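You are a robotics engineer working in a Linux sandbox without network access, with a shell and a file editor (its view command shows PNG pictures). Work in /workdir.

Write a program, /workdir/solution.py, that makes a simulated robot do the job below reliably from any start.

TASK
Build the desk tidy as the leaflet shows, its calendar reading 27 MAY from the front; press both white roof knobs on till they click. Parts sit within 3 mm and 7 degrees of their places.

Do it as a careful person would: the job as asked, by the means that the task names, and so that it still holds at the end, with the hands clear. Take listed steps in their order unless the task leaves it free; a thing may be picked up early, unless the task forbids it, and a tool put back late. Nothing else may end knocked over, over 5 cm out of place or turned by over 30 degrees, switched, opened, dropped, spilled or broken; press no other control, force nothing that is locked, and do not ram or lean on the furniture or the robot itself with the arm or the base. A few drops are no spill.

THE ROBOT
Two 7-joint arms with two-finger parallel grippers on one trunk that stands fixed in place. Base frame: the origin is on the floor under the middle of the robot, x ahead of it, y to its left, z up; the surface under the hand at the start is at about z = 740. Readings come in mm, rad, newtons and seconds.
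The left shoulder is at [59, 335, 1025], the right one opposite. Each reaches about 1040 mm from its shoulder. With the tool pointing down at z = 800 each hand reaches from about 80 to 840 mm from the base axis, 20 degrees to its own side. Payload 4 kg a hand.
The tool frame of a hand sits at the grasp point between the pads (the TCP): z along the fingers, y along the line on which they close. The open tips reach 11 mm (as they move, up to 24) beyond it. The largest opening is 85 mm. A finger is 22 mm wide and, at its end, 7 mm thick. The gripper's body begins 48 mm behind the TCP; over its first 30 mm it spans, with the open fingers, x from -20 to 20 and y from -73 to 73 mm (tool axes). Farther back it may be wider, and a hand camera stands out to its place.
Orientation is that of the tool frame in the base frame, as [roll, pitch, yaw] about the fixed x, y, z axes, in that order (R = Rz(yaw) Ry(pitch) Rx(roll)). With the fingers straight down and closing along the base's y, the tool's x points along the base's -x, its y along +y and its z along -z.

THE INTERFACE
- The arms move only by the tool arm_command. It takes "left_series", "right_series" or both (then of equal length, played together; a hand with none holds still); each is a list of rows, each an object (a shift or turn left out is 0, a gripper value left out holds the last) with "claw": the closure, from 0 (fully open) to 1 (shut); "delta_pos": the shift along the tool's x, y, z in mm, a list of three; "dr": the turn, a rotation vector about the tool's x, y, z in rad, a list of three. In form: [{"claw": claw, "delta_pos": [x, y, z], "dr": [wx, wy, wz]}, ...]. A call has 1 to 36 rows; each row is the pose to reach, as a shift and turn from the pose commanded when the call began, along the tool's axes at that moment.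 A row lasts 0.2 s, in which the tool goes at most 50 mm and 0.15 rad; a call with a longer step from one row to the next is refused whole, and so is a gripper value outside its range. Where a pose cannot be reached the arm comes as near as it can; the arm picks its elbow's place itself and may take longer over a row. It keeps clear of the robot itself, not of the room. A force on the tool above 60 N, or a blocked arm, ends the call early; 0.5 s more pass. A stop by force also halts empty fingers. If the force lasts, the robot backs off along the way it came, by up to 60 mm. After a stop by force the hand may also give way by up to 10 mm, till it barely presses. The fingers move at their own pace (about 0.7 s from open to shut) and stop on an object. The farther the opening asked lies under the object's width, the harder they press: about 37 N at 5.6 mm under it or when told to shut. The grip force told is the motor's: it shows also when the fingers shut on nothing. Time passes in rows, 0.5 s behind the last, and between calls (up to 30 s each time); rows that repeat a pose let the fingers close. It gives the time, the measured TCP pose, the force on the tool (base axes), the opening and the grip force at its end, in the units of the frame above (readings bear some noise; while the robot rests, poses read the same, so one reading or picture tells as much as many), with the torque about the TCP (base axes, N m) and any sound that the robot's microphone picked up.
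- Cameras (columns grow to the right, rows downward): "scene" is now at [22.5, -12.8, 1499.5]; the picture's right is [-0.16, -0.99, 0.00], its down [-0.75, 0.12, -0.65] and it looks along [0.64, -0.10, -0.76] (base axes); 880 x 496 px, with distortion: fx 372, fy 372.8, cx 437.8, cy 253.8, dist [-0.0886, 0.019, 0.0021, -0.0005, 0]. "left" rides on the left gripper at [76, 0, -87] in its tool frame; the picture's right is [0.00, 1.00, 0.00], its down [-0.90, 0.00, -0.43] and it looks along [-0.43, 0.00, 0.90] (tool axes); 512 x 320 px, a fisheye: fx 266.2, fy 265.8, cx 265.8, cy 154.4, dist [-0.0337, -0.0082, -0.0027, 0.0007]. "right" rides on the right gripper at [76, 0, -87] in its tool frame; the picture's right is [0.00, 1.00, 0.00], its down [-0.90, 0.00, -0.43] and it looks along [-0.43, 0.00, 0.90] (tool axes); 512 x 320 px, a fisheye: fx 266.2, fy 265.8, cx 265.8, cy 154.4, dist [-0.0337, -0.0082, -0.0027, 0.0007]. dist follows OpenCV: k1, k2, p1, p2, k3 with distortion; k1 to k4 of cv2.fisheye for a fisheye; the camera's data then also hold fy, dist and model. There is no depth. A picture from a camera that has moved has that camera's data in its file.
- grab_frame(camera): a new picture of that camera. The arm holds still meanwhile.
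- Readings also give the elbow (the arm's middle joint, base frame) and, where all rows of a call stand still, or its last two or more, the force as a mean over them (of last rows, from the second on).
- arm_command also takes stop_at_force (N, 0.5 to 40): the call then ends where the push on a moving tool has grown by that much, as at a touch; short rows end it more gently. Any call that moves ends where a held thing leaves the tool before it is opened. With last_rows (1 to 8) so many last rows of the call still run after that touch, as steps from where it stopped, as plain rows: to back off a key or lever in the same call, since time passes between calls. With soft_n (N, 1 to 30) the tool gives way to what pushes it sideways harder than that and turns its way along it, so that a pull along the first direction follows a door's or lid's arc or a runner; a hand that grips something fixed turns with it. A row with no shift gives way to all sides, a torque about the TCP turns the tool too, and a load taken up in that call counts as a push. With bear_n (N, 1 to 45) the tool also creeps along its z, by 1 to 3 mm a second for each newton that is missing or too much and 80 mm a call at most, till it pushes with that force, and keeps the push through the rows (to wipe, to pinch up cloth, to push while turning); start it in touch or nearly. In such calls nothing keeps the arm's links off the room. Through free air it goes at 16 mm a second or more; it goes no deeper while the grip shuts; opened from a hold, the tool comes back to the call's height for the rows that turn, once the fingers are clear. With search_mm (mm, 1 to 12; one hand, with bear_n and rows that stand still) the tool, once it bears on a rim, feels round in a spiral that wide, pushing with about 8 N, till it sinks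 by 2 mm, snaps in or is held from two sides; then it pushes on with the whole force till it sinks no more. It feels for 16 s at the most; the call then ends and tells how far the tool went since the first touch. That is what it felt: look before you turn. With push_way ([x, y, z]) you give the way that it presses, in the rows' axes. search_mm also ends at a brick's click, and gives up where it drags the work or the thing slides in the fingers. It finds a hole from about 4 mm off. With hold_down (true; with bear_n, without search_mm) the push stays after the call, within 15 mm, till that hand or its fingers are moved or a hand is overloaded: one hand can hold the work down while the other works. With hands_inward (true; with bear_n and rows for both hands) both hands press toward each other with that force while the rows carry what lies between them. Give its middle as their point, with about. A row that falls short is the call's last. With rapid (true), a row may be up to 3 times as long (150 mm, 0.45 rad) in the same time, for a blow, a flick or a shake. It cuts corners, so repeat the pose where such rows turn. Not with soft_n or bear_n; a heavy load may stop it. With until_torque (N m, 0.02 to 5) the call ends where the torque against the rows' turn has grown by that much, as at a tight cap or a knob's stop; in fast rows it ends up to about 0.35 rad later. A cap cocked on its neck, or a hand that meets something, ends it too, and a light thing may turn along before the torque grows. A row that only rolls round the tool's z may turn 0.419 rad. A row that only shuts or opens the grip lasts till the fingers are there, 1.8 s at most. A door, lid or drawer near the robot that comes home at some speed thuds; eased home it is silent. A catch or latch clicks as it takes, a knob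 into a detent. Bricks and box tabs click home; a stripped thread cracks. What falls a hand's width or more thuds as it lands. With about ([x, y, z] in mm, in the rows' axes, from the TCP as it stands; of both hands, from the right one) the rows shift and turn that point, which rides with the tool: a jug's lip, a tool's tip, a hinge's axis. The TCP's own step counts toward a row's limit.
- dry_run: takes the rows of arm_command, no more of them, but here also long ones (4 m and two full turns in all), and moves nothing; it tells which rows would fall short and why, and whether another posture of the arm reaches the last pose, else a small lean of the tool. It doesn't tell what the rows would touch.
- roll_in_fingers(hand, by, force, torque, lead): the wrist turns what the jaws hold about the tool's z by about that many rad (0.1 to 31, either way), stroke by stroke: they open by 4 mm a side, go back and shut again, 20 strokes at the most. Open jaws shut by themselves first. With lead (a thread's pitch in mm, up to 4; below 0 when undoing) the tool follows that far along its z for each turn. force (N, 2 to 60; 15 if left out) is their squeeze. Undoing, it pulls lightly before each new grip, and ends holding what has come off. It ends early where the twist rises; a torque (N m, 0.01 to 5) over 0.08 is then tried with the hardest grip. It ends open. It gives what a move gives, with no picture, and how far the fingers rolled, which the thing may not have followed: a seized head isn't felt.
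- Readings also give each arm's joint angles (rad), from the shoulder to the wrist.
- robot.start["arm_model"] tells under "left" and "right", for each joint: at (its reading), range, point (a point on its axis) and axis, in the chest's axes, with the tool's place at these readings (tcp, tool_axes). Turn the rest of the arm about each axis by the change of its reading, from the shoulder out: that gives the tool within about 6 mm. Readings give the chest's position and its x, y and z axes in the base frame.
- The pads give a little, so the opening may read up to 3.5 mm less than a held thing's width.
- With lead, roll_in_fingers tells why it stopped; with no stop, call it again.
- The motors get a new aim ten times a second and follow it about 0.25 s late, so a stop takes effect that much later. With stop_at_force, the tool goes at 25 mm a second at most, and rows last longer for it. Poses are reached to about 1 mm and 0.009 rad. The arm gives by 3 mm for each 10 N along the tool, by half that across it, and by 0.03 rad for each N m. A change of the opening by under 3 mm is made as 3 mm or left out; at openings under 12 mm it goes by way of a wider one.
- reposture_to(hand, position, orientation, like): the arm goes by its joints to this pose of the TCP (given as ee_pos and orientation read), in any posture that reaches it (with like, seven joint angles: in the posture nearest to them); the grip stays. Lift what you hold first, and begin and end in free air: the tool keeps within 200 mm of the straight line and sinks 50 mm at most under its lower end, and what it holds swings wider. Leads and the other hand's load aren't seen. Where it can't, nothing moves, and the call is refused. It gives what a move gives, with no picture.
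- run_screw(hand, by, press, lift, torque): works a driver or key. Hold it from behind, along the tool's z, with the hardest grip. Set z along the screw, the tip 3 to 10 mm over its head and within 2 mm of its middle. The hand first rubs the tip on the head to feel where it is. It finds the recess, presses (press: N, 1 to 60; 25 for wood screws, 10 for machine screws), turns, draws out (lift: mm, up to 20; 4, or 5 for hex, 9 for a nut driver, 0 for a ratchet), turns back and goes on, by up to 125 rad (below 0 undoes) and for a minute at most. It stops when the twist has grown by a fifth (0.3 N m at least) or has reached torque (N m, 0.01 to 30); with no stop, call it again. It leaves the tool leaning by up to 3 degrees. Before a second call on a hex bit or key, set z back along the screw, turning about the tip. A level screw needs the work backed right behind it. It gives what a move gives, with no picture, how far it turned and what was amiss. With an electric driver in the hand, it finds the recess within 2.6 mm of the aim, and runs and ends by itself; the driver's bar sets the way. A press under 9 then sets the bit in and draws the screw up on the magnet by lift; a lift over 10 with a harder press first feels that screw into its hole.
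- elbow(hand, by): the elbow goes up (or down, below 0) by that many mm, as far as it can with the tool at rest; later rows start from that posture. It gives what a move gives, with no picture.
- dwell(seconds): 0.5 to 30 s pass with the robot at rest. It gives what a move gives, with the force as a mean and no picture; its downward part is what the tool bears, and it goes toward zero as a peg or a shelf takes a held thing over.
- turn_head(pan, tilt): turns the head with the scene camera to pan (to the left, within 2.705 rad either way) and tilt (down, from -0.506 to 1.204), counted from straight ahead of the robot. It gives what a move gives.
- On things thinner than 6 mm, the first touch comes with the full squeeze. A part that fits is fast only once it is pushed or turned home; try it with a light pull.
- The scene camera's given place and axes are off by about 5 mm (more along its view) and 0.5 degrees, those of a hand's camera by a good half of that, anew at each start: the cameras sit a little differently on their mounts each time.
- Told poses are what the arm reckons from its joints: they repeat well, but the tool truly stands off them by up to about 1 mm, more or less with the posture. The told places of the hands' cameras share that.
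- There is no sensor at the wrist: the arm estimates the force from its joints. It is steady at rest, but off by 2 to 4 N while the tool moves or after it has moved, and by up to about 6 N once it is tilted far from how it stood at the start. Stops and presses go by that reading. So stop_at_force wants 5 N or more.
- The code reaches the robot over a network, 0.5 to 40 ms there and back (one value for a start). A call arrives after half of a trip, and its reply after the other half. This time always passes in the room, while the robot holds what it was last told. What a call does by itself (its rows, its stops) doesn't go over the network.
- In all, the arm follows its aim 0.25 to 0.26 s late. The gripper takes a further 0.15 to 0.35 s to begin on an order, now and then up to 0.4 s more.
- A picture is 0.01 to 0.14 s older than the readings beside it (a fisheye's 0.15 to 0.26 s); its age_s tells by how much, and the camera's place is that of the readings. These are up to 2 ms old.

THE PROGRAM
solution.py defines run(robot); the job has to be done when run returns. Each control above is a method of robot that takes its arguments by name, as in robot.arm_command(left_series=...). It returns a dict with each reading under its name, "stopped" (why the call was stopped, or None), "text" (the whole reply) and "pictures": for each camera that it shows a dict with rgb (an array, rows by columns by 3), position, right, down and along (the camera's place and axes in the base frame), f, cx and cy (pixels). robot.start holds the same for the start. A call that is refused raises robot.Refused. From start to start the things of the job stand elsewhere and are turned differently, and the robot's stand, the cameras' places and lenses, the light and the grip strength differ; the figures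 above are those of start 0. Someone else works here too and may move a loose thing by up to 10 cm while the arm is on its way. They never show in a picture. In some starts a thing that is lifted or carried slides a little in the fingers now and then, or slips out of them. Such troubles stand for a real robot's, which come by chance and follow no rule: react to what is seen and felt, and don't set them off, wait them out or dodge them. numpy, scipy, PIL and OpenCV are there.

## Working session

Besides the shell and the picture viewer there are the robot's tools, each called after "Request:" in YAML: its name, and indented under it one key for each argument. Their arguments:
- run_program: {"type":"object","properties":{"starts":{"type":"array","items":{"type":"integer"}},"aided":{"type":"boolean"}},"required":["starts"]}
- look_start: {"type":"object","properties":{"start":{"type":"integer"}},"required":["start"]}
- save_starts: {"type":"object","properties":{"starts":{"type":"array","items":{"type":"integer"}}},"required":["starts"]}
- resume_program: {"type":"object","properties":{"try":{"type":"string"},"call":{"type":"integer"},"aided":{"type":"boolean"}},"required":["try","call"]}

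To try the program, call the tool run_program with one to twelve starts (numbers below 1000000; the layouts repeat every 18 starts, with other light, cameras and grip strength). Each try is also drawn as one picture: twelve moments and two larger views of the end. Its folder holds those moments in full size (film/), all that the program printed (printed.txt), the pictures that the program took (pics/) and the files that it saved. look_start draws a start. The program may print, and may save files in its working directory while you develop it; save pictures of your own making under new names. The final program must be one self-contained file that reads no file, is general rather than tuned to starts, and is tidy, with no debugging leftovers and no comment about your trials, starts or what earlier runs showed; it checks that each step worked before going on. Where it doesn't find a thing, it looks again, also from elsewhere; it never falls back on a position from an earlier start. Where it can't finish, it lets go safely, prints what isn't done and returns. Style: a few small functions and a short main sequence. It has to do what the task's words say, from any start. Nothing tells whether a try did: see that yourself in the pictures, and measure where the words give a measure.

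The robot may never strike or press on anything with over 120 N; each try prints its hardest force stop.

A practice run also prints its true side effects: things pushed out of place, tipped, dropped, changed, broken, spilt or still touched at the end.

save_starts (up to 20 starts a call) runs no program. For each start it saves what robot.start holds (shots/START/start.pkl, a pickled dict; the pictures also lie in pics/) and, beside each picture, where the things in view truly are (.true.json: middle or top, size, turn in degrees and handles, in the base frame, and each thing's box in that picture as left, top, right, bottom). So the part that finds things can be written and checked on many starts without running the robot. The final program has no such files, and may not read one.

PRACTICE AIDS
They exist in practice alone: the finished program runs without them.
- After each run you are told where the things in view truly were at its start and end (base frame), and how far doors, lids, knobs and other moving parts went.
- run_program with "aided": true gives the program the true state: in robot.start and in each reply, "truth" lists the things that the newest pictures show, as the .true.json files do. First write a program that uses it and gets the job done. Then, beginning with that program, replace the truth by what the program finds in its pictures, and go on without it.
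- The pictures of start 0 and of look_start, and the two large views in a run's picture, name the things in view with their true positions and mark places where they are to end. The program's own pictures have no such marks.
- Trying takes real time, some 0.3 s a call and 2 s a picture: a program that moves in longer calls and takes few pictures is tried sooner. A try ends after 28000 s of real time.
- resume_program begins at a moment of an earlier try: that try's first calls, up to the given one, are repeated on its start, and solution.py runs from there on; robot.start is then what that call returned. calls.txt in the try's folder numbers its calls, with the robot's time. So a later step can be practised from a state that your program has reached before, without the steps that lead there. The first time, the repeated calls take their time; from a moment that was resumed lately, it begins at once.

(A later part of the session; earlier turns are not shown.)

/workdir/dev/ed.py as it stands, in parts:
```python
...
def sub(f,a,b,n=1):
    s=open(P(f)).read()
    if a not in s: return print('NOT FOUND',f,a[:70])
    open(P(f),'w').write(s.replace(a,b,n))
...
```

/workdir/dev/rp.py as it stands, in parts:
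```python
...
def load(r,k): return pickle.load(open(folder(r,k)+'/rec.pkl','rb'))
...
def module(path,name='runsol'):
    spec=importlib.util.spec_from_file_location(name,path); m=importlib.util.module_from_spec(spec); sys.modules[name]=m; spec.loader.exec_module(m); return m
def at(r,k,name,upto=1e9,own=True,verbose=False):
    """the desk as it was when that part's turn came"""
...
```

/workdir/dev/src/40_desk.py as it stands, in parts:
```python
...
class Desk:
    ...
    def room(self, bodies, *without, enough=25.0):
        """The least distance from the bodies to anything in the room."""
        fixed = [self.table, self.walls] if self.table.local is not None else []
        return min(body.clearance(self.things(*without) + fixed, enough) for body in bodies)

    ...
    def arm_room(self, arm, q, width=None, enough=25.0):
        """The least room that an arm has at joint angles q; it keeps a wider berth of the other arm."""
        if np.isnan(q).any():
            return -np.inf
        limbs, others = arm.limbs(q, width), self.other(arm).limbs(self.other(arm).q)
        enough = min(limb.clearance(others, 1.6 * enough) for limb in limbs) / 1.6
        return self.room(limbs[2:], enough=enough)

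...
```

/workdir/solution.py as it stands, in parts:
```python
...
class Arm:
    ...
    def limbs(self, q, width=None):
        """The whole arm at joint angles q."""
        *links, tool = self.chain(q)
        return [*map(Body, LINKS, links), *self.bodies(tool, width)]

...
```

```bash
cd /workdir/dev; cat > /tmp/u.py <<'E'
import sys; sys.path.insert(0,'/workdir/dev')
from rp import *
st,rec=load(29,439)
for i in range(474,492):
    n,kw,rep=rec[i]
    if isinstance(rep,str): print(i,n,rep); continue
    if 'right_ee_pos' in rep:
        print(i,n,kw.get('hand'),kw.get('position') and np.round(kw['position']), kw.get('like') and np.round(kw['like'],2))
        print('   R',rep['right_ee_pos'],np.round(rep['right_joint angles'],2),rep['right_elbow'],rep['right_contact_force'], '| L',rep['left_ee_pos'],rep['left_elbow'])
m,R,d=at(29,439,'shelf')
print(d.table.T, d.walls.T)
E
python /tmp/u.py; cat src/50_find.py | sed -n 1,140p
```

```text
475 arm_command None None None
   R [210.5, -409.7, 1050.0] [-0.49 -0.33  0.    2.1   0.    1.37  0.48] [-63.9, -271.0, 1422.9] [-1.5, 1.1, -1.0] | L [339.2, 44.8, 948.9] [180.0, 173.0, 1396.0]
476 dwell None None None
   R [210.4, -409.7, 1050.1] [-0.49 -0.33  0.    2.1   0.    1.37  0.48] [-63.9, -271.0, 1422.9] [-1.4, 1.0, -1.0] | L [339.2, 45.0, 948.7] [181.1, 171.8, 1395.9]
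478 arm_command None None None
   R [210.5, -409.7, 1050.0] [-0.49 -0.33  0.    2.1   0.    1.37  0.48] [-63.9, -271.0, 1422.9] [-1.4, 1.1, -1.0] | L [389.4, 44.6, 920.0] [214.1, 155.1, 1374.9]
479 arm_command None None None
   R [210.4, -409.7, 1050.0] [-0.48 -0.33  0.    2.1   0.    1.37  0.48] [-63.9, -271.0, 1422.9] [-1.3, 1.0, -0.9] | L [389.4, 44.7, 920.3] [214.1, 155.1, 1374.9]
480 reposture_to right [ 131. -368. 1070.] [-0.49 -0.59 -0.    2.14 -0.    1.59  0.49]
   R [130.6, -367.3, 1070.4] [-0.48 -0.59  0.    2.14  0.    1.59  0.48] [-150.9, -226.9, 1374.1] [0.7, -0.5, 0.5] | L [389.4, 44.7, 920.2] [214.1, 155.1, 1374.9]
481 reposture_to right [ 206.  -86. 1070.] [ 1.67 -0.44 -0.    2.34  0.75  0.95  1.05]
   R [273.3, -264.4, 1057.0] [ 0.83 -0.48 -0.06  2.27  0.46  1.13  0.94] [-66.0, -476.0, 1398.9] [-0.5, 2.2, -1.3] | L [389.4, 44.8, 920.3] [214.1, 155.1, 1374.9]
482 reposture_to right [ 221. -255. 1153.] [ 1.45 -0.52 -0.    1.98  0.51  1.69  0.59]
   R [263.4, -260.5, 1076.8] [ 0.83 -0.48 -0.1   2.21  0.44  1.22  0.93] [-69.1, -478.0, 1396.9] [1.7, 0.3, -1.4] | L [389.4, 44.9, 920.3] [214.1, 155.1, 1374.9]
483 reposture_to right [ 210. -410. 1050.] [-0.49 -0.33 -0.    2.11 -0.    1.37  0.49]
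   R [210.4, -409.9, 1049.7] [-0.49 -0.34  0.    2.11  0.    1.37  0.49] [-65.0, -269.9, 1421.8] [-0.3, 3.0, 1.5] | L [389.4, 44.7, 920.3] [214.1, 155.1, 1374.9]
484 dwell None None None
   R [210.2, -409.8, 1049.8] [-0.49 -0.34  0.    2.11  0.    1.37  0.49] [-65.8, -269.0, 1421.9] [-0.3, 3.0, 1.5] | L [389.4, 44.7, 920.3] [214.1, 155.1, 1374.9]
486 arm_command None None None
   R [210.2, -409.8, 1049.8] [-0.49 -0.34  0.    2.11  0.    1.37  0.49] [-65.8, -269.0, 1421.9] [-1.1, 2.7, 1.2] | L [389.4, 46.0, 950.4] [207.0, 171.9, 1385.8]
487 arm_command None None None
   R [210.2, -409.8, 1049.8] [-0.49 -0.34  0.    2.11  0.    1.37  0.49] [-65.8, -269.0, 1421.9] [-0.9, 2.8, 1.3] | L [389.8, 46.8, 860.6] [234.2, 141.1, 1358.0]
488 arm_command None None None
   R [210.2, -409.8, 1049.8] [-0.49 -0.34  0.    2.11  0.    1.37  0.49] [-65.8, -269.0, 1421.9] [-1.0, 2.6, 1.4] | L [391.8, 59.3, 822.4] [260.1, 213.9, 1376.0]
489 arm_command None None None
   R [210.2, -409.8, 1049.8] [-0.49 -0.34  0.    2.11  0.    1.37  0.49] [-65.8, -269.0, 1421.9] [-0.9, 2.7, 1.3] | L [391.8, 59.2, 822.6] [260.1, 214.8, 1377.0]
490 arm_command None None None
   R [210.2, -409.8, 1049.8] [-0.49 -0.34  0.    2.11  0.    1.37  0.49] [-65.8, -269.0, 1421.9] [-1.0, 2.6, 1.1] | L [391.8, 59.2, 822.6] [260.1, 214.8, 1377.0]
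491 arm_command None None None
   R [210.2, -409.7, 1049.8] [-0.49 -0.34  0.    2.11  0.    1.37  0.49] [-65.8, -269.0, 1421.9] [-0.8, 2.7, 1.3] | L [391.7, 59.3, 858.8] [241.1, 229.9, 1390.9]
[[  1.    -0.    -0.   576.87]
 [  0.     1.     0.    64.45]
 [  0.    -0.     1.   740.  ]
 [  0.     0.     0.     1.  ]] [[  1.    -0.    -0.   576.87]
 [  0.     1.     0.    64.45]
 [  0.    -0.     1.   740.  ]
 [  0.     0.     0.     1.  ]]
# ---------------------------------------------------------------- finding things

def spot(desk, view, bodies, rest, headings, count=3, span=16, outline=None):
    """Likely poses for a body and its children anywhere on the table, as (score, pose), best first."""
    outline, known, found = outline or bodies[0].shape, desk.things(*bodies), []
    covered = np.maximum(view.cover([body for body in known if body is not desk.mat], 4),
                         view.cover(known, 15, ["paper"]))
    like = np.max([view.likeness(c) for c in set(outline.colours) - {None}], axis=0) * (1 - covered)
    rest = pose(-put(rest, outline.middle) * [1, 1, 0]) @ rest
    for _, place in blobs(view, like, outline, raised(rest, TABLE_TOP + 3), desk.table)[:count]:
        starts = [pose([*place[:2], desk.floor(place)], Z * a * DEG) @ rest for a in headings]
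        score, T = search(view, bodies, starts, span, known)[0]
        if not any(body.is_near(put(T, bodies[0].shape.middle), 4) for body in known if body is not desk.mat):
            found.append((score, T))
    return sorted(found, key=lambda f: -f[0])


def polish(desk, view, bodies, T):
    """Sets a body that stands level to the pose near T that suits one view best."""
    root, others = bodies[0], desk.things(*bodies)
    root.T = search(view, bodies, [turned(T, a * DEG) for a in (-4, -2, 0, 2, 4)], 12, others)[0][1]
    pivot = Body(None, pose(root.T[:3, 3]))
    models = [Body(body.shape, inv(pivot.T) @ body.T, pivot) for body in bodies]
    fit([view], models, {pivot: [5, 5, 0.1, 1e-4, 1e-4, 0.05]}, others, (3, 2, 1.5))
    root.T = models[0].T


def overview(desk, pan=-0.05):
    """A picture of the whole table from the head, with the arms out of the way."""
    for arm in desk.arms:
        desk.park(arm)
    desk.robot.turn_head(pan=pan, tilt=0.9)
    picture = desk.robot.grab_frame(camera="scene")["pictures"]["scene"]
    desk.head_turn = picture_pose(picture)[:3, :3]
    return View(picture, picture_pose(picture), desk.head, [arm.bodies(arm.T)[0] for arm in desk.arms])


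def find_leaflet(desk, view):
    """Finds the leaflet that leans at the back, in a copy of the view that is rid of the fine print."""
    plain, leaflet, results = copy.copy(view), desk.leaflet, []
    plain.rgb = cv2.morphologyEx(view.rgb, cv2.MORPH_CLOSE, np.ones((13, 13)))
    plain.logs, plain.maps, others = np.log(plain.rgb + 4), {}, desk.things(leaflet)
    for x, y in itertools.product((160, 200), (-30, 50, 130)):
        starts = [desk.table.T @ pose([x, y, 0], Z * a * DEG) @ spin(Y, 29.5 * DEG) for a in range(-9, 10, 3)]
        leaflet.T = search(plain, [leaflet], starts, 40, others)[0][1]
        edges = fit([plain], [leaflet], {leaflet: [8, 8, 0.1, 0.003, 0.01, 0.05]}, others, (6, 4, 2, 1.5))
        results.append((share(edges), leaflet.T))
    T = max(results, key=lambda r: r[0])[1]
    ray = T[:3, 3] - view.eye
    leaflet.T = pose(ray * (TABLE_TOP - T[2, 3]) / ray[2]) @ T


def spot_anew(desk, view, *groups):
    """Finds groups of bodies, each (bodies, height, headings, outline), at different places; tells whether all show."""
    found = [spot(desk, view, bodies, pose(Z * height), headings, 2 * len(groups), 30, outline)
             for bodies, height, headings, outline in groups]
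    choices = [choice for choice in itertools.product(*found) if all(score > 0.03 for score, _ in choice)
               and all(apart(A, B)[0] > 70 for (_, A), (_, B) in itertools.combinations(choice, 2))]
    for (bodies, *_), (_, T) in zip(groups, max(choices, key=lambda choice: sum(s for s, _ in choice), default=())):
        polish(desk, view, bodies, T)
    return bool(choices)


def find_furniture(desk, view):
    """Finds the table, the mat, the rack, the base, the back wall and the leaflet; tells whether all were seen."""
    table, rack, wall = desk.table, desk.rack, desk.parts["back wall"]
    table.T = search(view, [table], [pose([x, y, TABLE_TOP]) for x in (570, 650, 730) for y in (-80, 0, 80)], 44)[0][1]
    fit([view], [table], {table: [20, 20, 0.1, 1e-4, 1e-4, 0.01], desk.head: [4, 4, 6, 0.008, 0.008, 0.008]})
    racked = [Body(desk.parts[name].shape, T, rack) for name, T in RACKED.items()]
    load = Shape([(-120, 110, -92, 38, 0, 70, colour) for colour in ("teal", "purple", "yellow", "pink")])
    if not (spot_anew(desk, view, ([desk.mat], 0, range(-12, 13, 3), None))
            and spot_anew(desk, view, ([rack, *racked], 12, range(-135, -44, 5), load))):
        return False
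    for name, body in zip(RACKED, racked):
        desk.parts[name].T = desk.parts[name].home = body.T
    if not spot_anew(desk, view, ([wall, Body(STAND, np.eye(4), wall)], 12, range(-130, -50, 4), None),
                     ([desk.base], 13, range(0, 180, 4), None)):
        return False
    desk.stand.T = wall.home = wall.T
    find_leaflet(desk, view)
    return True


def headings_for(shape):
    return [0] if shape is KNOB else range(0, 90 if np.ptp(shape.size) == 0 else 360, 10)


def survey(desk):
    """Finds everything roughly with the head's camera."""
    for pan in (-0.05, 0.15, -0.25):
        view = overview(desk, pan)
        if find_furniture(desk, view):
            return find_loose(desk, view)
    raise Trouble("the kit is not in sight")


def find_loose(desk, view):
    """Finds the parts that lie about, plain colours before those that could be mistaken."""
    loose = [part for part in desk.parts.values() if part.home is None and not part.placed]
    for part in loose:
        part.local = None
    for part in sorted(loose, key=lambda p: (p.shape.colours[-1] not in ("pink", "green", "blue"), -p.shape.size[:2].prod())):
        found = spot(desk, view, [part], part.shape.rests[0], headings_for(part.shape), 4)
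        if found and found[0][0] > 0.02:
            polish(desk, view, [part], found[0][1])


Fitted = namedtuple("Fitted", "edges least count hue T")


def refine(views, shape, T, pivot, leeway, others=()):
    """Fits a shape to the views from pose T, moving it about a pivot; gives its mean and least share of edges."""
    pivot = Body(None, pivot)
    model = Body(shape, inv(pivot.T) @ T, pivot)
    leeway = leeway[:3] + [1e-4] * 3 if shape is KNOB else leeway
    fit(views, [model], {pivot: leeway}, others, (6, 5, 4, 3, 2, 2, 1.5, 1.5))
    points = [fit([view], [model], {pivot: STILL}, others, (1.5,)) for view in views]
    shares, count = [share(p) for p in points], sum(len(p[0]) for p in points)
    return Fitted(np.mean(shares), min(shares), count, hue_share(views, model, others), model.T)


def bedded(desk, shape, T):
    """The pose nearest to T in which a shape lies flat on the table or the mat."""
    rest, middle = max(shape.rests, key=lambda R: R[2, :3] @ T[2, :3]), put(T, shape.middle)
    M = T @ inv(rest)
    flat = spin(Z, np.arctan2(M[1, 0] - M[0, 1], M[0, 0] + M[1, 1])) @ rest
    return pose([*(middle - put(flat, shape.middle))[:2], desk.floor(middle)]) @ flat


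def settle(desk, views, part, guesses):
    """Fits a part to the views from each guess, resting firmly if it may; keeps the best pose if it is a good one."""
    def fits(T):
        racked, found = part.is_racked(T), []
        firm, lean = (raised(T, part.home[2, 3] - T[2, 3]), 0.04) if racked else (bedded(desk, shape, T), 0.001)
        for U, leeway, bonus in (T, [5, 5, 5, 0.04, 0.04, 0.1], 0), (firm, [5, 5, 0.1, lean, lean, 0.1], 0.08 + 0.1 * (shape is KNOB)):
            if misfit(U, T) < 20:
                result = refine(views, shape, U, pose(put(U, shape.middle)), leeway, desk.things(part))
                sound = put(result.T, shape.hull)[:, 2].min() > TABLE_TOP - 2.5
                found.append((sound * (result.edges + bonus) * result.count ** 0.4 * (result.hue + 0.6), result))
        return found
```

```bash
cd /workdir/dev; cp -r src src_029; python - <<'E'
from ed import *
sub('40_desk.py','return self.room(limbs[2:], enough=enough)','return self.room(limbs, enough=enough)')
E
./build.sh; cat > /tmp/u.py <<'E'
import sys,glob,re; sys.path.insert(0,'/workdir/dev')
from rp import *
m=module('/workdir/solution.py')
for f in sorted(glob.glob('/workdir/runs/02[89]_start*')):
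    r,k=map(int,re.findall(r'(\d+)_start(\d+)',f)[0])
    st,rec=load(r,k); states,_=pickle.load(open(f+'/states.pkl','rb'))
    T=list(states.values())[-1][1]['bodies']['table']
    wall=T[1,3]-605
    el=[(c[2]['right_elbow'][1]-wall,i) for i,c in enumerate(rec) if not isinstance(c[2],str) and 'right_elbow' in c[2]]
    le=max(c[2]['left_elbow'][1] for c in rec if not isinstance(c[2],str) and 'right_elbow' in c[2])
    print(r,k,k%18,'table',T[:2,3].round(),'wall',round(wall),'min elbow gap',np.round(sorted(el)[:3]).tolist(),'left max',le, 'start gap', round(st['right_elbow'][1]-wall))
E
python /tmp/u.py; cat /tmp/mm.sh; sed -n 140,360p src/50_find.py
```

```text
28 400 4 table [685.   6.] wall -599 min elbow gap [[153.0, 699.0], [153.0, 698.0], [154.0, 700.0]] left max 499.9 start gap 210
28 401 5 table [627. -84.] wall -689 min elbow gap [[187.0, 518.0], [187.0, 519.0], [194.0, 520.0]] left max 426.9 start gap 449
28 402 6 table [726.  15.] wall -590 min elbow gap [[143.0, 828.0], [160.0, 709.0], [160.0, 710.0]] left max 549.0 start gap 205
28 403 7 table [576.  65.] wall -540 min elbow gap [[61.0, 731.0], [80.0, 0.0], [161.0, 514.0]] left max 531.0 start gap 80
28 404 8 table [632.  64.] wall -541 min elbow gap [[125.0, 721.0], [125.0, 722.0], [125.0, 723.0]] left max 504.0 start gap 171
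28 405 9 table [576.  15.] wall -590 min elbow gap [[164.0, 501.0], [167.0, 799.0], [167.0, 798.0]] left max 484.2 start gap 229
28 406 10 table [579. -38.] wall -643 min elbow gap [[153.0, 488.0], [153.0, 489.0], [154.0, 487.0]] left max 461.1 start gap 252
28 407 11 table [627. -41.] wall -646 min elbow gap [[176.0, 0.0], [189.0, 502.0], [190.0, 503.0]] left max 461.1 start gap 176
28 408 12 table [727. -35.] wall -640 min elbow gap [[207.0, 0.0], [214.0, 659.0], [214.0, 660.0]] left max 458.1 start gap 207
28 409 13 table [682.  63.] wall -542 min elbow gap [[128.0, 811.0], [128.0, 810.0], [130.0, 812.0]] left max 551.2 start gap 190
28 410 14 table [577.  15.] wall -590 min elbow gap [[124.0, 0.0], [152.0, 277.0], [155.0, 260.0]] left max 466.9 start gap 124
28 411 15 table [684. -38.] wall -643 min elbow gap [[175.0, 0.0], [176.0, 538.0], [176.0, 537.0]] left max 468.1 start gap 175
29 412 16 table [685.  63.] wall -542 min elbow gap [[115.0, 830.0], [151.0, 934.0], [151.0, 935.0]] left max 501.8 start gap 211
29 413 17 table [683.  14.] wall -591 min elbow gap [[126.0, 864.0], [155.0, 0.0], [170.0, 442.0]] left max 461.1 start gap 155
29 414 0 table [683. -38.] wall -643 min elbow gap [[169.0, 0.0], [225.0, 467.0], [226.0, 468.0]] left max 614.2 start gap 169
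29 415 1 table [577. -41.] wall -646 min elbow gap [[191.0, 0.0], [209.0, 886.0], [209.0, 887.0]] left max 444.9 start gap 191
29 416 2 table [682. -37.] wall -642 min elbow gap [[151.0, 0.0], [188.0, 872.0], [188.0, 873.0]] left max 456.1 start gap 151
29 417 3 table [630.  63.] wall -542 min elbow gap [[157.0, 515.0], [157.0, 516.0], [161.0, 514.0]] left max 513.0 start gap 183
29 424 10 table [583. -33.] wall -638 min elbow gap [[164.0, 432.0], [164.0, 433.0], [164.0, 431.0]] left max 464.0 start gap 273
29 426 12 table [727. -37.] wall -642 min elbow gap [[127.0, 0.0], [194.0, 772.0], [215.0, 665.0]] left max 461.0 start gap 127
29 437 5 table [634. -87.] wall -692 min elbow gap [[184.0, 603.0], [184.0, 604.0], [192.0, 605.0]] left max 430.0 start gap 406
29 438 6 table [727.  16.] wall -589 min elbow gap [[119.0, 342.0], [158.0, 602.0], [159.0, 590.0]] left max 548.1 start gap 219
29 439 7 table [577.  64.] wall -541 min elbow gap [[63.0, 482.0], [65.0, 481.0], [130.0, 517.0]] left max 499.0 start gap 131
29 441 9 table [577.  16.] wall -589 min elbow gap [[165.0, 734.0], [165.0, 736.0], [166.0, 735.0]] left max 481.0 start gap 221
cd /workdir/dev; (timeout 550 python3 mock.py $1 0 1 2 3 4 5 6 7 8 > /tmp/m0.txt 2>&1 &  timeout 550 python3 mock.py $1 9 10 11 12 13 14 15 16 17 > /tmp/m1.txt 2>&1; wait); cat /tmp/m0.txt /tmp/m1.txt | grep -v "NO WATCHER.*knob" | cut -c1-200
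        return found

    shape, by_merit = part.shape, lambda pair: pair[0]
    if shape is KNOB:
        views, guesses = [view.shadowless() for view in views], [pose(T[:3, 3], Z * heading(T)) for T in guesses]
    best = max((pair for T in guesses for pair in fits(T)), key=by_merit)
    if 0.35 * (shape is not KNOB) < best[1].edges < 0.8:
        best = max([best, *(pair for kick in np.r_[AXES, -AXES] for pair in fits(best[1].T @ pose(4 * kick)))], key=by_merit)
    if best[1].edges > 0.35 and not part.is_racked(best[1].T):
        best = max([best, *(pair for S in shape.flips[0] for pair in fits(best[1].T @ S))], key=by_merit)
    merit, (edges, least, _, hue, T) = best
    NOTE("settle", part.name, edges, least, hue, put(T, shape.middle), T[2, :3])
    if not merit or least < 0.25 or edges + np.clip(2 * hue, 0.35 * (shape in (DRAWER, SHELF, ROOF)), 0.5) < 1.05:
        return False
    twins = [T, *(T @ S for S in shape.flips[1] if not part.prints)]
    part.parent, part.local = None, max(twins, key=lambda U: U[2, 2] > -0.1)
    return True


def read_prints(desk, views, part):
    """Turns a bar's or a cube's pose to the one that its printed faces show, if they are clear; tells if they are."""
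    ways = CUBE_WAYS if np.ptp(part.shape.size) == 0 else BAR_WAYS
    scores = [legibility(views, Body(part.shape, part.T @ S), part.prints, desk.things(part)) for S in ways]
    second, best = np.sort(scores)[-2:]
    NOTE("prints", part.name, best, second, np.argmax(scores))
    if best < max(second + 0.25, 0.3):
        return False
    part.T = part.T @ ways[np.argmax(scores)]
    return True


def recognise(desk, views, part):
    """Measures a part that is in the views near where it is believed to be."""
    wobble = [0] if part.shape is KNOB else range(-6, 7, 3) if part.racked else range(-18, 19, 6)
    flips = [S for S in part.shape.flips[0] if S[2, 2] > 0 and not part.racked]
    starts = [turned(part.T @ S, a * DEG, part.shape.middle) for S in [np.eye(4), *flips] for a in wobble]
    newest = [view.shadowless() if part.shape is KNOB else view for view in views[:2]]
    return settle(desk, views, part, [search(view, [part], starts, 24, desk.things(part))[0][1] for view in newest])


def handiest(desk, point):
    """The arm to look at a point with."""
    return min(desk.arms, key=lambda arm: np.linalg.norm((point - arm.shoulder)[:2]) + 80 * (arm.aim is arm.rest))


def looks_at(desk, arm, body, distance, variety=1.0):
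    """Takes the hand to one viewpoint of a body after another, passing over those that it cannot get to."""
    for T in itertools.islice(desk.viewpoints(arm, body, distance, variety), 7):
        try:
            desk.travel(arm, T, OPEN)
            yield T
        except Mishap as why:
            NOTE("viewpoint", why)


def views_of(desk, body, distance, count):
    """Pictures of a body, or of a point, from well different sides."""
    body = body if isinstance(body, Body) else Body(KNOB, pose(body))
    arm = handiest(desk, body.middle)
    for _ in itertools.islice(looks_at(desk, arm, body, distance, 1.5), count):
        yield desk.look(arm)


def lookouts(desk, near):
    """Ever wider views of the table: about a point, from the head, then all over with the hands."""
    if near is not None:
        yield from views_of(desk, np.r_[near[:2], TABLE_TOP + 30], 290, 2)
    yield overview(desk)
    for y, x in itertools.product((-450, -230, 0, 230, 450), (-280, -70, 140)):
        yield from views_of(desk, put(desk.table.T, [x, y, 30]), 300, 1)


def sightings(desk, part, view, known):
    """The places where a view shows something like a missing part, as (score, place), best first."""
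    like = np.max([view.unexplained(colour, known) for colour in set(part.shape.faces[1])], axis=0)
    return blobs(view, like, part.shape, raised(part.shape.rests[0], TABLE_TOP + 3), desk.table)


def most_promising(part, sighted, visited, known):
    """The place that shows best, on the whole, in those of the (view, sightings) that take it in, as (score, place)."""
    def is_at(place):
        return np.linalg.norm((places - place)[:, :2], axis=1) < 30

    places = np.array([place for _, peaks in sighted for _, place in peaks[:6]]).reshape(-1, 3)
    scores = np.array([np.max([0 * is_at(Z), *(score * is_at(place) for score, place in peaks)], 0) for _, peaks in sighted])
    in_sight = (scores > 0) | [view.sees(places, known) for view, _ in sighted]
    promise = scores.sum(0) / (in_sight.sum(0) + 1) / 2 ** sum(map(is_at, visited))
    if part.lost_at is not None:
        promise *= 1 + np.exp(-((places - part.lost_at)[:, :2] ** 2).sum(1) / 130 ** 2)
    return max(zip(promise, places), key=lambda pair: pair[0], default=(0, None))


def rummage(desk, part, views):
    """Looks for a part that is not where it was, and measures it however it lies; gives the views of it.

    After each wide view the most promising place is looked at closely: a plain one at once, faint ones last.
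    """
    part.parent, part.local, sighted, visited = None, None, [], []
    known = [body for body in desk.things(part) if body.shape is not KNOB or part.shape is KNOB]
    for wide in itertools.chain(views, lookouts(desk, part.lost_at), [None] * 10):
        sighted += [(wide, sightings(desk, part, wide, known))] if wide else []
        promise, place = most_promising(part, sighted, visited, known)
        NOTE("promise", promise, place)
        if promise <= (0.1 if wide else 0):
            continue
        visited, views = [*visited, place], []
        for view in views_of(desk, place + 15 * Z, 170 + min(part.shape.size.max(), 140) / 1.5, 4):
            views.append(view)
            sighted.append((view, sightings(desk, part, view, known)))
            guesses = locate(views, part.shape, place, desk.table, known, len(visited))
            if not guesses:
                break
            if len(views) > 2 and settle(desk, views, part, guesses):
                return views
    raise Trouble(f"the {part.name} is not to be found")


def find(desk, part):
    """Measures where and how a part lies, looking further afield if need be; gives the views of it.

    Another part that was believed to lie in that very spot counts as not found.
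    """
    views, seen = [], False
    if part.local is not None:
        arm, part.lost_at = handiest(desk, part.middle), part.middle
        for _ in itertools.islice(looks_at(desk, arm, part, 160 + part.shape.size.max() / 2), 2):
            views = desk.stereo(arm) + views
            seen = recognise(desk, views, part)
            if seen or hue_share(views, part, desk.things(part)) < 0.1:
                break
    views = views if seen else rummage(desk, part, views[:1])
    for other in desk.things(part, *desk.tidy()):
        if isinstance(other, Part) and part.is_near(other.middle, 3):
            other.local = None
    more = views_of(desk, part, 170, 4)
    while part.prints and not read_prints(desk, views, part):
        views = [next(more, None), *views]
        if not views[0]:
            raise Mishap("its faces cannot be read")
    return views


def measure_tidy(desk, views, camera=None):
    """Fits the base with its parts, or with a camera's mount, to the views; gives the share of edges that agree."""
    tidy = desk.tidy()
    for part in tidy[1:]:
        part.local = part.seat
    free = {desk.base: LEVEL, camera: MOUNT} if camera else {desk.base: [4, 4, 0.5, 0.002, 0.002, 0.04]}
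    others = desk.things(*tidy)
    fit(views, tidy, free, others, (10, 8, 6, 5, 4, 3) if camera else (5, 4, 3))
    edges = fit(views, tidy, {**free, **{part: [0.15] * 3 + [0.003] * 3 for part in tidy[1:]}}, others, (2, 1.5, 1.5))
    NOTE("tidy", share(edges), np.round([share([e]) for e in edges], 1), desk.base.T[:3, 3], heading(desk.base.T) / DEG)
    return share(edges)


def search_tidy(desk, view, T):
    """The pose near T at which the tidy best suits a view."""
    tidy = desk.tidy()
    return search(view, tidy, [turned(T, a * DEG) for a in range(-6, 7, 2)], 24, desk.things(*tidy))[0][1]


def follow_tidy(desk, views):
    """Measures the tidy, which may have been nudged; tells whether it shows in the views."""
    before = desk.base.T
    results = [(measure_tidy(desk, views), desk.base.T)]
    if results[0][0] > 0.72:
        return True
    for T in search_tidy(desk, views[0], before), *(before @ pose(6 * way) for way in (X, -X, Y, -Y)):
        desk.base.T = T
        results.append((measure_tidy(desk, views) - 0.03, desk.base.T))
    edges, T = max(results, key=lambda r: r[0])
    desk.base.T = T if edges > 0.5 else before
    return edges > 0.5 and measure_tidy(desk, views) > 0.5


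def calibrate(desk, arm):
    """Measures the base, which may lie either way round, and how a hand's camera sits on its mount."""
    for _ in range(3):
        views, results = [], [(0, None, None)]
        for T in sorted(itertools.islice(desk.viewpoints(arm, desk.base, 240, 4), 5), key=lambda T: arm.posture(T)[6]):
            desk.travel(arm, T, OPEN)
            views.append(desk.look(arm))
        for T in (desk.base.T, turned(desk.base.T, np.pi)) if len(views) > 2 else ():
            desk.base.T = search_tidy(desk, views[0], T)
            results.append((measure_tidy(desk, views, arm.camera), desk.base.T, arm.camera.local))
            arm.camera.local = np.eye(4)
        edges, T, mount = max(results, key=lambda r: r[0])
        if edges > 0.6:
            desk.base.T, arm.camera.local = T, mount
            return NOTE("mount", arm.name, len(views), twist(arm.camera.T) / [1, 1, 1, DEG, DEG, DEG])
        spot_tidy(desk)
    raise Trouble("the base is not to be found")


def correct_survey(desk, shift):
    """Shifts all that only the head's camera has seen by the error that it made on the base."""
    if np.linalg.norm(shift) < 25:
        desk.head.local = desk.head.local @ pose(shift @ desk.head_turn)
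        for body in [desk.table, *desk.things(desk.base)]:
            body.T = pose(shift) @ body.T


def check_tidy(desk, views):
    """Measures the tidy in the views, or else finds out where it has gone."""
    if not follow_tidy(desk, views):
        spot_tidy(desk)
        raise Mishap("the tidy is no longer where it was")


def spot_tidy(desk):
    """Finds the tidy anew, roughly, with the head's camera."""
    view, tidy = overview(desk), desk.tidy()
    starts = [pose([x, y, 0]) @ turned(desk.base.T, a * DEG)
              for x in (-70, 0, 70) for y in (-70, 0, 70) for a in range(-40, 41, 8)]
    polish(desk, view, tidy, search(view, tidy, starts, 36, desk.things(*tidy))[0][1])
```

```bash
cd /workdir/dev; cat src/20_vision.py
```

```text
# ---------------------------------------------------------------- seeing

# Each colour as log(r / g) and log(b / g) off grey, and its least and greatest brightness over the table's.
COLOURS = {"table": (-0.13, 0.09, 0.3, 9), "blue": (-0.42, 0.38, 0, 9), "green": (-0.34, -0.38, 0, 9),
           "teal": (-0.76, -0.06, 0, 9), "pink": (0.43, 0.15, 0, 9), "purple": (0.25, 0.5, 0, 9),
           "wood": (0.15, -0.29, 0, 9), "cream": (0.08, -0.2, 0, 9), "yellow": (0.18, -0.75, 0, 9),
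           "orange": (0.5, -0.55, 0, 9), "white": (0, -0.02, 0, 9), "paper": (0.02, -0.05, 0.55, 9),
           "dark": (-0.02, 0.03, 0, 0.85)}


class Camera(Body):
    """What a camera's views share: the small error of its mount, and how it shows grey and the table."""

    def __init__(self):
        super().__init__(None, np.eye(4))
        self.grey, self.bright, self.casts = np.zeros(2), 5.1, []


def picture_pose(picture):
    u, _, vt = np.linalg.svd(np.c_[picture["right"], picture["down"], picture["along"]])
    return pose(picture["position"], u @ vt)


class View:
    """A picture with the camera's pose and lens, and the robot's hands and their loads that stand in it."""

    def __init__(self, picture, told, camera, hands=(), loads=()):
        self.told, self.camera, self.hands, self.loads = told, camera, hands, loads
        self.focal = np.array([picture["f"], picture.get("fy", picture["f"])])
        self.centre = np.array([picture["cx"], picture["cy"]])
        self.dist = np.asarray(picture.get("dist", np.zeros(5)), float)
        self.fisheye = picture.get("model") == "fisheye"
        self.rgb = cv2.GaussianBlur(picture["rgb"].astype(np.float32), (0, 0), 0.6)
        self.logs, self.maps = np.log(self.rgb + 4), {}
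        self.top = np.log(np.maximum(np.percentile(self.rgb, 99.8, axis=(0, 1)), 0.8 * max(self.rgb.max(), 245)) + 4)
        self.balance()

    @property
    def T(self):
        return self.told @ self.camera.T

    @property
    def eye(self):
        return self.T[:3, 3]

    def seen_from(self, frame):
        """The same view with all poses given in another frame, for looking at the hands' loads."""
        view = copy.copy(self)
        view.told, view.loads = inv(frame) @ self.told, ()
        view.hands = [Body(hand.shape, inv(frame) @ hand.T) for hand in self.hands]
        return view

    def lens(self, q):
        """Pixels of points in the camera's own frame."""
        xy, z, k = q[..., :2], q[..., 2:], self.dist
        if self.fisheye:
            r = np.linalg.norm(xy, axis=-1, keepdims=True) + 1e-9
            t = np.minimum(np.arctan2(r, z), 1.4)
            xy = xy / r * t * np.polyval([*k[3::-1], 1], t * t)
        else:
            xy = np.clip(xy / np.maximum(z, 1e-3), -2, 2)
            r2 = (xy ** 2).sum(-1, keepdims=True)
            xy = xy * (np.polyval([k[4], k[1], k[0], 1], r2) + 2 * xy @ k[[3, 2], None]) + r2 * k[[3, 2]]
        return xy * self.focal + self.centre

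    def pixels(self, points):
        return self.lens(put(inv(self.T), points))

    def slope(self, points):
        """Pixels per mm along the base's axes, as (n, 2, 3)."""
        uv = self.pixels(points[..., None, :] + np.r_[AXES, -AXES] / 2)
        return np.swapaxes(uv[..., :3, :] - uv[..., 3:, :], -1, -2)

    def sees(self, points, bodies=()):
        uv = self.pixels(points)
        ok = (uv > 4).all(1) & (uv < np.array(self.rgb.shape[1::-1]) - 5).all(1)
        if self.fisheye:
            ok &= np.linalg.norm(uv - self.centre, axis=1) < 245
        for body in [*self.hands, *self.loads, *bodies]:
            ok[ok] = ~body.hides(points[ok], self.eye)
        return ok

    def sample(self, uv, image=None):
        return cv2.remap(self.rgb if image is None else image, np.ascontiguousarray(uv, np.float32), None,
                         cv2.INTER_LINEAR, borderMode=cv2.BORDER_REPLICATE)

    def balance(self):
        """Learns the camera's colour cast from the bluer part of the table, where it is not overexposed."""
        spots = np.mgrid[340:800:10, -350:400:10, TABLE_TOP:TABLE_TOP + 1].reshape(3, -1).T
        logs = self.sample(self.pixels(spots)[None], self.logs)[0][self.sees(spots)]
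        blue, sound = logs[:, 2] - logs[:, 0], (logs < self.top - 0.05).all(1)
        if sound.sum() > 50:
            r, g, b = np.median(logs[sound & (blue >= np.percentile(blue[sound], 60))], axis=0)
            self.camera.casts.append([r - g + 0.15, b - g - 0.11, np.median(logs[blue >= np.percentile(blue, 60)])])
            cast = np.median(self.camera.casts, axis=0)
            self.camera.grey, self.camera.bright = cast[:2], cast[2]

    def above_surroundings(self, level):
        around = cv2.medianBlur(np.clip(100 * level, 0, 255).astype(np.uint8), 91 if self.fisheye else 21)
        return level - around / np.float32(100)

    @cached_property
    def glow(self):
        """How much brighter each pixel is than its surroundings."""
        return self.above_surroundings(self.logs[..., 0] - 3.1)

    @cached_property
    def warmth(self):
        """How much redder and brighter each pixel is than its surroundings; shadows hardly change that."""
        return self.above_surroundings(1.2 * self.logs[..., 0] - self.logs[..., 2])

    def shadowless(self):
        """The same view with its edges taken from the warmth, weighted so that blur does not shift them."""
        view, blue = copy.copy(self), self.rgb[..., 2] + 4
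        shade = 100 + 150 * np.expm1(self.warmth) * blue / cv2.GaussianBlur(blue, (0, 0), 5)
        view.rgb, view.maps = np.dstack([shade] * 3), {"white": self.likeness("white")}
        return view

    def likeness(self, colour):
        """For each pixel, how well it shows the colour, from 0 to 1."""
        if colour not in self.maps:
            *hue, least, most = COLOURS[colour]
            tint = np.insert(hue + self.camera.grey, 1, 0)
            top = self.top + (0 if colour in ("wood", "cream") else 9)
            k = (tint - top).argmin()
            hue, seen = (logs[..., [0, 2]] - logs[..., [1]] - self.camera.grey
                         for logs in (np.minimum(self.logs[..., [k]] + tint - tint[k], top), self.logs))
            size = np.linalg.norm(hue, axis=-1, keepdims=True) + 1e-6
            depth = np.clip((seen * hue).sum(-1, keepdims=True) / size ** 2, 0.7, 1.4)
            like = np.exp(-((seen - depth * hue) ** 2 / (0.085 + 0.1 * size) ** 2).sum(-1))
            like *= np.clip((top[k] - self.logs[..., k]) / 0.06, 0, 1)
            light = np.exp(self.logs.mean(-1) - self.camera.bright)
            like *= (light > least) & (light < most)
            if colour == "white":
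                like *= np.clip((self.glow - 0.03) / 0.12, 0, 1)
                tint = np.exp(-((seen @ [0.8, 0.6]) / 0.15) ** 2) * np.clip((0.45 - seen @ [0.6, -0.8]) / 0.15, 0, 1)
                like = np.maximum(like, 0.8 * tint * np.clip((self.warmth - 0.08) / 0.15, 0, 1))
            if colour == "wood" and not self.fisheye:
                lines = cv2.morphologyEx(self.rgb[..., 2], cv2.MORPH_BLACKHAT, np.ones((9, 9))) > 40
                glare = np.clip((self.logs - self.top + 0.06) / 0.04, 0, 1).min(-1)
                like = np.maximum(like, 0.6 * glare * ndimage.maximum_filter(lines, 21))
            self.maps[colour] = like.astype(np.float32)
        return self.maps[colour]

    def cover(self, bodies, rim=0.0, colours=None):
        """The pixels that the bodies cover, or only their boxes of some colours."""
        mask = np.zeros(self.rgb.shape[:2], np.float32)
        for body in bodies:
            for box, colour in zip(body.shape.boxes + np.tile([-rim, rim], 3), body.shape.colours):
                q = put(inv(self.T) @ body.T, np.vstack([p for p, _ in box_lines(box, 50)]))
                q = q[q[:, 2] > 0.2 * np.linalg.norm(q, axis=1)]
                if len(q) and (colours is None or colour in colours):
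                    cv2.fillConvexPoly(mask, cv2.convexHull(self.lens(q).round().astype(np.int32)), 1)
        return mask

    def unexplained(self, colour, known):
        """For each pixel, how well it shows the colour where none of the known bodies accounts for that.

        The plywood edges of any of them pass for orange, and the grey holders for a dim white.
        """
        alike = [c for c in COLOURS if colour == "orange" or np.hypot(*np.subtract(COLOURS[c], COLOURS[colour])[:2]) < 0.33]
        covered = self.cover(known, 1.5 if self.fisheye else 5, {*alike} - {"table", "dark"})
        if colour == "white":
            covered = np.maximum(covered, self.cover(known, 8, ["dark"]) * (self.glow < 0.2))
        return np.minimum(2 * self.likeness(colour), 1) * (1 - covered) * (1 - self.cover(known, 20, ["paper"]))

    def grain(self, blur):
        """Edge strength and direction about each pixel, as a vector at twice the edge's angle."""
        if blur not in self.maps:
            gx, gy = (cv2.Sobel(self.rgb, cv2.CV_32F, i, 1 - i) / 4 for i in (1, 0))
            twice = np.dstack([(gy * gy - gx * gx).sum(-1), -2 * (gx * gy).sum(-1)])
            floor = (10 + 0.1 * self.rgb.mean(-1, keepdims=True)) ** 2
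            twice /= np.linalg.norm(twice, axis=-1, keepdims=True) + floor
            self.maps[blur] = cv2.GaussianBlur(twice, (0, 0), blur)
        return self.maps[blur]

    def edge_points(self, body, bodies):
        """The body's edge points that are in sight, in its own frame."""
        edges = body.shape.outline(put(inv(body.T), self.eye))
        return edges[self.sees(put(body.T, edges[:, :3]), bodies)]

    def face_points(self, body, bodies):
        """The body's surface points that face the camera in plain sight, and their colours."""
        faces, colours = body.shape.faces
        points, normals = put(body.T, faces[:, :3]), faces[:, 3:] @ body.T[:3, :3].T
        ok = ((self.eye - points) * normals).sum(1) > 0.3 * np.linalg.norm(self.eye - points, axis=1)
        ok[ok] = self.sees(points[ok], bodies)
        return points[ok], colours[ok]

    def traces(self, T, edges):
        """Edge points in the base frame, with their slopes and their directions in the picture."""
        points = put(T, edges[:, :3])
        slope = self.slope(points)
        tangent = np.einsum("nij,nj->ni", slope, edges[:, 3:] @ T[:3, :3].T)
        return points, slope, tangent / (np.linalg.norm(tangent, axis=1, keepdims=True) + 1e-9)

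    def nearest_edges(self, uv, tangent, reach):
        """Offsets across each edge point to the likeliest picture edge, and their strength (0 to 1)."""
        t = np.arange(-reach - 1.5, reach + 1.6, 0.5)
        line = uv[:, None] + t[:, None] * (tangent[:, ::-1] * [-1, 1])[:, None]
        profile = sum(self.sample(line + s * tangent[:, None]) for s in (-1.5, -0.5, 0.5, 1.5)) / 4
        step = np.linalg.norm(profile[:, 3:] - profile[:, :-3], axis=2)
        t = t[1:-2] + 0.25
        a, b, c = step[:, :-2], step[:, 1:-1], step[:, 2:]
        floor = 4 + 0.04 * profile.mean((1, 2))[:, None]
        strength = np.where((b > a) & (b >= c) & (b > floor), b / (b + 3 * floor), 0)
        best = (strength * np.exp(-(t[1:-1] / reach) ** 2)).argmax(1)
        a, b, c, strength = (v[np.arange(len(uv)), best] for v in (a, b, c, strength))
        return t[1:-1][best] + 0.25 * (a - c) / np.minimum(a - 2 * b + c, -1e-6), strength


def motion_terms(across, points, T):
    """Pixels per shift and turn of the frame T, along its own axes."""
    g = across @ T[:3, :3]
    return np.c_[g, np.cross(put(inv(T), points), g)]


def fit(views, bodies, free, others=(), reaches=(5, 4, 3, 2, 1.5, 1.5)):
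    """Moves bodies and camera mounts till the models' edges lie on those in the pictures.

    free maps each of them to its leeway (three shifts, three turns); others only hide things.
    Returns for each body which of its edge points in sight lie on a picture edge.
    """
    index = {thing: slice(6 * i, 6 * i + 6) for i, thing in enumerate(free)}
    first = {thing: thing.local for thing in free}
    prior = 1 / np.concatenate([np.broadcast_to(s, 6) for s in free.values()]) ** 2
    for k, reach in enumerate(reaches):
        if k % 3 == 0:
            shown = {(v, b): v.edge_points(b, [*bodies, *others]) for v in views for b in bodies}
        A, y, strengths, agree = [np.zeros((0, len(prior)))], [[]], [[]], {b: [[]] for b in bodies}
        for (view, body), edges in shown.items():
            if len(edges):
                points, slope, tangent = view.traces(body.T, edges)
                offset, strength = view.nearest_edges(view.pixels(points), tangent, reach)
                across = np.einsum("ni,nij->nj", tangent[:, ::-1] * [-1, 1], slope)
                rows = np.zeros((len(points), len(prior)))
                for thing in {body, body.parent} & set(free):
                    rows[:, index[thing]] = motion_terms(across, points, thing.T)
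                if view.camera in free:
                    rows[:, index[view.camera]] = -motion_terms(across, points, view.T)
                A.append(rows), y.append(offset), strengths.append(strength)
                agree[body].append((strength > 0) & (np.abs(offset) < 0.8))
        A, y, strengths = np.vstack(A), np.concatenate(y), np.concatenate(strengths)
        drift = np.concatenate([twist(inv(first[thing]) @ thing.local) for thing in free])
        step = np.zeros(len(prior))
        for scale in (reach, reach / 2, reach / 4, reach / 4):
            w = 4 * strengths / (1 + ((y - A @ step) / scale) ** 2) ** 2
            step = np.linalg.solve(A.T * w @ A + np.diag(prior), A.T @ (w * y) - prior * drift)
        for thing, i in index.items():
            thing.local = thing.local @ pose(step[i][:3], step[i][3:])
    return [np.concatenate(agree[body]) for body in bodies]


def share(agreements):
    """The share of edge points that lie on a picture edge; a handful of points counts for little."""
    points = np.concatenate(agreements)
    return points.sum() / max(len(points), 12)


def match(view, bodies, shifts=np.zeros((1, 3)), others=(), blur=1.0):
    """How well the bodies, shifted by each of the shifts, agree with the picture's colours and edges."""
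    def under(points, slope, image):
        return view.sample(view.pixels(points)[:, None] + np.swapaxes(slope @ shifts.T, 1, 2), image)

    hues, lines = [np.zeros((2, len(shifts)))], [np.zeros((4, len(shifts)))]
    for body in bodies:
        points, colours = view.face_points(body, [*bodies, *others])
        for colour in set(colours):
            some = points[colours == colour][::1 + len(points) // 100]
            hues.append(under(some, view.slope(some), view.likeness(colour)))
        edges = view.edge_points(body, [*bodies, *others])
        if len(edges):
            points, slope, t = view.traces(body.T, edges[::1 + len(edges) // 120])
            twice = np.c_[t[:, 0] ** 2 - t[:, 1] ** 2, 2 * t[:, 0] * t[:, 1]]
            lines.append(np.maximum(np.einsum("nsk,nk->ns", under(points, slope, view.grain(blur)), twice), 0))
    return np.vstack(hues).mean(0) * np.vstack(lines).mean(0)


def search(view, bodies, starts, span, others=()):
    """Slides the first body, with its children, about each start pose; gives (score, pose), best first."""
    root, kept, found = bodies[0], bodies[0].local, []
    size = max(2 * np.linalg.norm(starts[0][:3, 3] - view.eye) / view.focal[0], span / 8)
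    n = int(span / size + 0.01)
    shifts = size * np.mgrid[-n:n + 1, -n:n + 1, 0:1].reshape(3, -1).T
    for T in starts:
        root.T = T
        scores = match(view, bodies, shifts, others, blur=1.0 if span < 8 * size else 2.0)
        found.append((scores.max(), pose(shifts[scores.argmax()]) @ T))
    root.local = kept
    return sorted(found, key=lambda f: -f[0])


def blobs(view, like, shape, rest, table):
    """Places on the table, as (score, place), where a map of the picture shows a patch like a shape at any heading."""
    cell, corners = 3, put(rest, shape.hull if shape is KNOB else shape.corners)
    level = corners[:, 2].mean()
    grid = np.moveaxis(np.mgrid[-400:400:cell, -600:600:cell, 0:1][..., 0], 0, -1) + [*table.T[:2, 3], level]
    behind = view.eye + (grid - view.eye) * (view.eye[2] - TABLE_TOP) / (view.eye[2] - level)
    seen = view.sees(grid.reshape(-1, 3)).reshape(grid.shape[:2])
    seen &= (np.abs(put(inv(table.T), behind)[..., :2]) < TABLE.hi[:2] - (12 if view.fisheye else 35)).all(-1)
    flat, best = view.sample(view.pixels(grid), like) * seen, -np.inf
    slant = np.average(grid, (0, 1), flat + 1e-9 * seen + 1e-15) - view.eye
    for turn in np.arange(0, np.pi, np.pi / 18):
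        p = put(spin(Z, turn), corners - corners.mean(0))
        p = (p - p[:, 2:] * np.clip(slant / slant[2], -1.5, 1.5))[:, 1::-1] / cell
        half = int(np.abs(p).max()) + 5
        inner = np.zeros((2 * half + 1, 2 * half + 1))
        cv2.fillConvexPoly(inner, cv2.convexHull((p + half).round().astype(np.int32)), 1)
        rim = cv2.dilate(inner, np.ones((7, 7))) - inner
        best = np.maximum(best, cv2.filter2D(flat, -1, inner / inner.sum() - (1.4 if shape is KNOB else 0.7) * rim / rim.sum()))
    peaks = np.argwhere((best == cv2.dilate(best, np.ones((13, 13)))) & (best > 0.02))
    return sorted(((best[i, j], grid[i, j]) for i, j in peaks), key=lambda peak: -peak[0])


def evidence(view, shape, table, known):
    """For each of a shape's colours a map: 1 where it shows unexplained, -1 where it lacks and nothing may hide it."""
    standing = [*view.hands, *(body for body in known if body.shape.colours[0] != "dark")]
    over_table, plain = np.pad(view.cover([table], 25)[1:-1, 1:-1], 1), 1 - view.cover(standing)
    return [over_table * (view.unexplained(colour, known) - plain * np.maximum(1 - 2 * view.likeness(colour), 0))
            for colour in np.unique(shape.faces[1])]


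def aspect_match(view, maps, grain, shape, poses, near):
    """How much of the maps the shape covers at each pose, and how well its edges run along the picture's."""
    def pixels(points):
        return view.lens(points @ np.swapaxes(M[:, :3, :3], 1, 2) + M[:, None, :3, 3])

    M = inv(view.T) @ poses
    eyes = -np.einsum("nji,nj->ni", M[:, :3, :3], M[:, :3, 3]) - shape.middle
    points, colours, areas, edges = (table[(eyes @ SIGHTS.T).argmax(1)] for table in shape.aspects)
    uv, nearness = pixels(points), np.minimum(((view.eye - near) ** 2).sum() / (eyes ** 2).sum(1), 1.5)
    score = sum(view.sample(uv, layer) * (colours == i) for i, layer in enumerate(maps)).mean(1) * areas * nearness
    if grain is not None:
        uv = pixels(edges[..., :3])
        twice = np.exp(2j * np.angle((pixels(edges[..., :3] + edges[..., 3:]) - uv) @ [1, 1j]))
        score += 3 * np.maximum((view.sample(uv, grain) @ [1, -1j] * twice).real, 0).mean(1) * np.clip(score, 0, 0.6)
    return score


def jostled(poses, about, shift, angle, random):
    """The poses, each shifted and turned at random about one of its own points."""
    moves, sizes = np.tile(np.eye(4), (len(poses), 1, 1)), random.uniform(0.2, 1, (len(poses), 1))
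    moves[:, :3, :3] = Rotation.from_rotvec(random.normal(0, angle, (len(poses), 3)) * sizes).as_matrix()
    moves[:, :3, 3] = random.normal(0, shift, (len(poses), 3)) * sizes
    return poses @ pose(about) @ moves @ pose(-about)


def locate(views, shape, near, table, known, seed):
    """Poses of any tilt near a place in which a shape fills the unexplained patches of its colours, best first."""
    def scores(poses, size):
        each = [aspect_match(view, [cv2.GaussianBlur(layer, (0, 0), 1 + 3 * size) for layer in layers],
                             view.grain(0.6 + 6 * size) if size < 0.5 else None, shape, poses, near)
                for view, layers in zip(views, maps)]
        lowest = (poses[:, 2, :3] @ shape.hull.T).min(1) + poses[:, 2, 3] - TABLE_TOP
        astray = np.maximum(abs(lowest - 52) - 53, np.linalg.norm(poses[:, :3] @ [*shape.middle, 1] - near, axis=1) - 120)
        return (np.mean(each, 0) + np.min(each, 0)) / 2 - 0.05 * np.maximum(astray, 0)

    random, maps = np.random.default_rng(seed), [evidence(view, shape, table, known) for view in views]
    poses = jostled(np.tile(pose(near + 15 * Z - shape.middle), (8000, 1, 1)), shape.middle, 45, 9, random)
    poses, angle = poses[np.argsort(-scores(poses, 1))], min(40 / shape.size.max(), 0.7)
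    for count, size in (200, 1), (80, 0.5), (40, 0.35), (0, 0.3), (25, 0.2), (15, 0.08):
        poses = poses[:count] if count else np.array([T @ S for T in poses[:8] for S in [np.eye(4), *shape.flips[0]]])
        for _ in range(7):
            tries = np.r_[poses, jostled(np.tile(poses, (15, 1, 1)), shape.middle, 14 * size, angle * size, random)]
            values = scores(tries, size).reshape(16, -1)
            poses = tries.reshape(16, -1, 4, 4)[values.argmax(0), np.arange(len(poses))][np.argsort(-values.max(0))]
    NOTE("locate", values.max())
    distinct = [T for i, T in enumerate(poses) if all(misfit(T, U) > 8 for U in poses[:i])]
    return distinct[:4] if values.max() > 0.12 else []


def hue_share(views, body, others):
    """How well the body's faces show their colours in the views, from 0 to 1."""
    found = [np.zeros(2)]
    for view in views:
        points, colours = view.face_points(body, [body, *others])
        found += [view.sample(view.pixels(points[colours == c])[None], view.likeness(c))[0] for c in set(colours)]
    return np.concatenate(found).mean()


def legibility(views, body, prints, others):
    """How well the marks on the body's faces agree with the prints, each (pose of the face, bitmap)."""
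    total = 0.0
    for view, (face, marks) in itertools.product(views, prints):
        T, (h, w) = body.T @ face, marks.shape
        facing = T[:3, 2] @ unit(view.eye - T[:3, 3])
        row, column = np.mgrid[:h, :w]
        points = put(T, np.dstack([column - (w - 1) / 2, (h - 1) / 2 - row, 0 * row]) / 2)
        if facing > 0.3 and view.sees(points[::h - 1, ::w - 1].reshape(-1, 3), others).all():
            ink = cv2.morphologyEx(view.sample(view.pixels(points), view.logs).mean(-1), cv2.MORPH_BLACKHAT, np.ones((15, 15)))
            total += facing * (cv2.matchTemplate(ink, marks[2:-2, 2:-2], cv2.TM_CCOEFF_NORMED).max() ** 3 - 0.3)
    return total


def hole_in(views, centre):
    """The direction in which a knob's hole shows as a dark spot; straight down if it does not show."""
    ways = Rotation.from_euler("ZY", np.c_[np.arange(900) * 2.4, np.arccos(np.linspace(-0.7, 1, 900))])
    spots = np.stack([ways.apply(p) for p in [7.3 * Z, *ring(6.9 * Z, Z, 4.5, 8)[:, :3]]], 1)
    total = np.zeros(len(spots))
    for view in views:
        facing = spots @ unit(view.eye - centre) / KNOB.radius
        shade = view.sample(view.pixels(centre + spots), view.logs).mean(-1)
        depth = np.where(facing[:, 1:] > 0.45, shade[:, 1:], 9).min(1) - shade[:, 0]
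        total += np.where((facing[:, 0] > 0.4) & view.sees(centre + spots[:, 0]), depth - 0.1, 0)
    NOTE("hole", total.max(), unit(spots[total.argmax(), 0]))
    return unit(spots[total.argmax(), 0]) if total.max() > 0.6 else -Z
```

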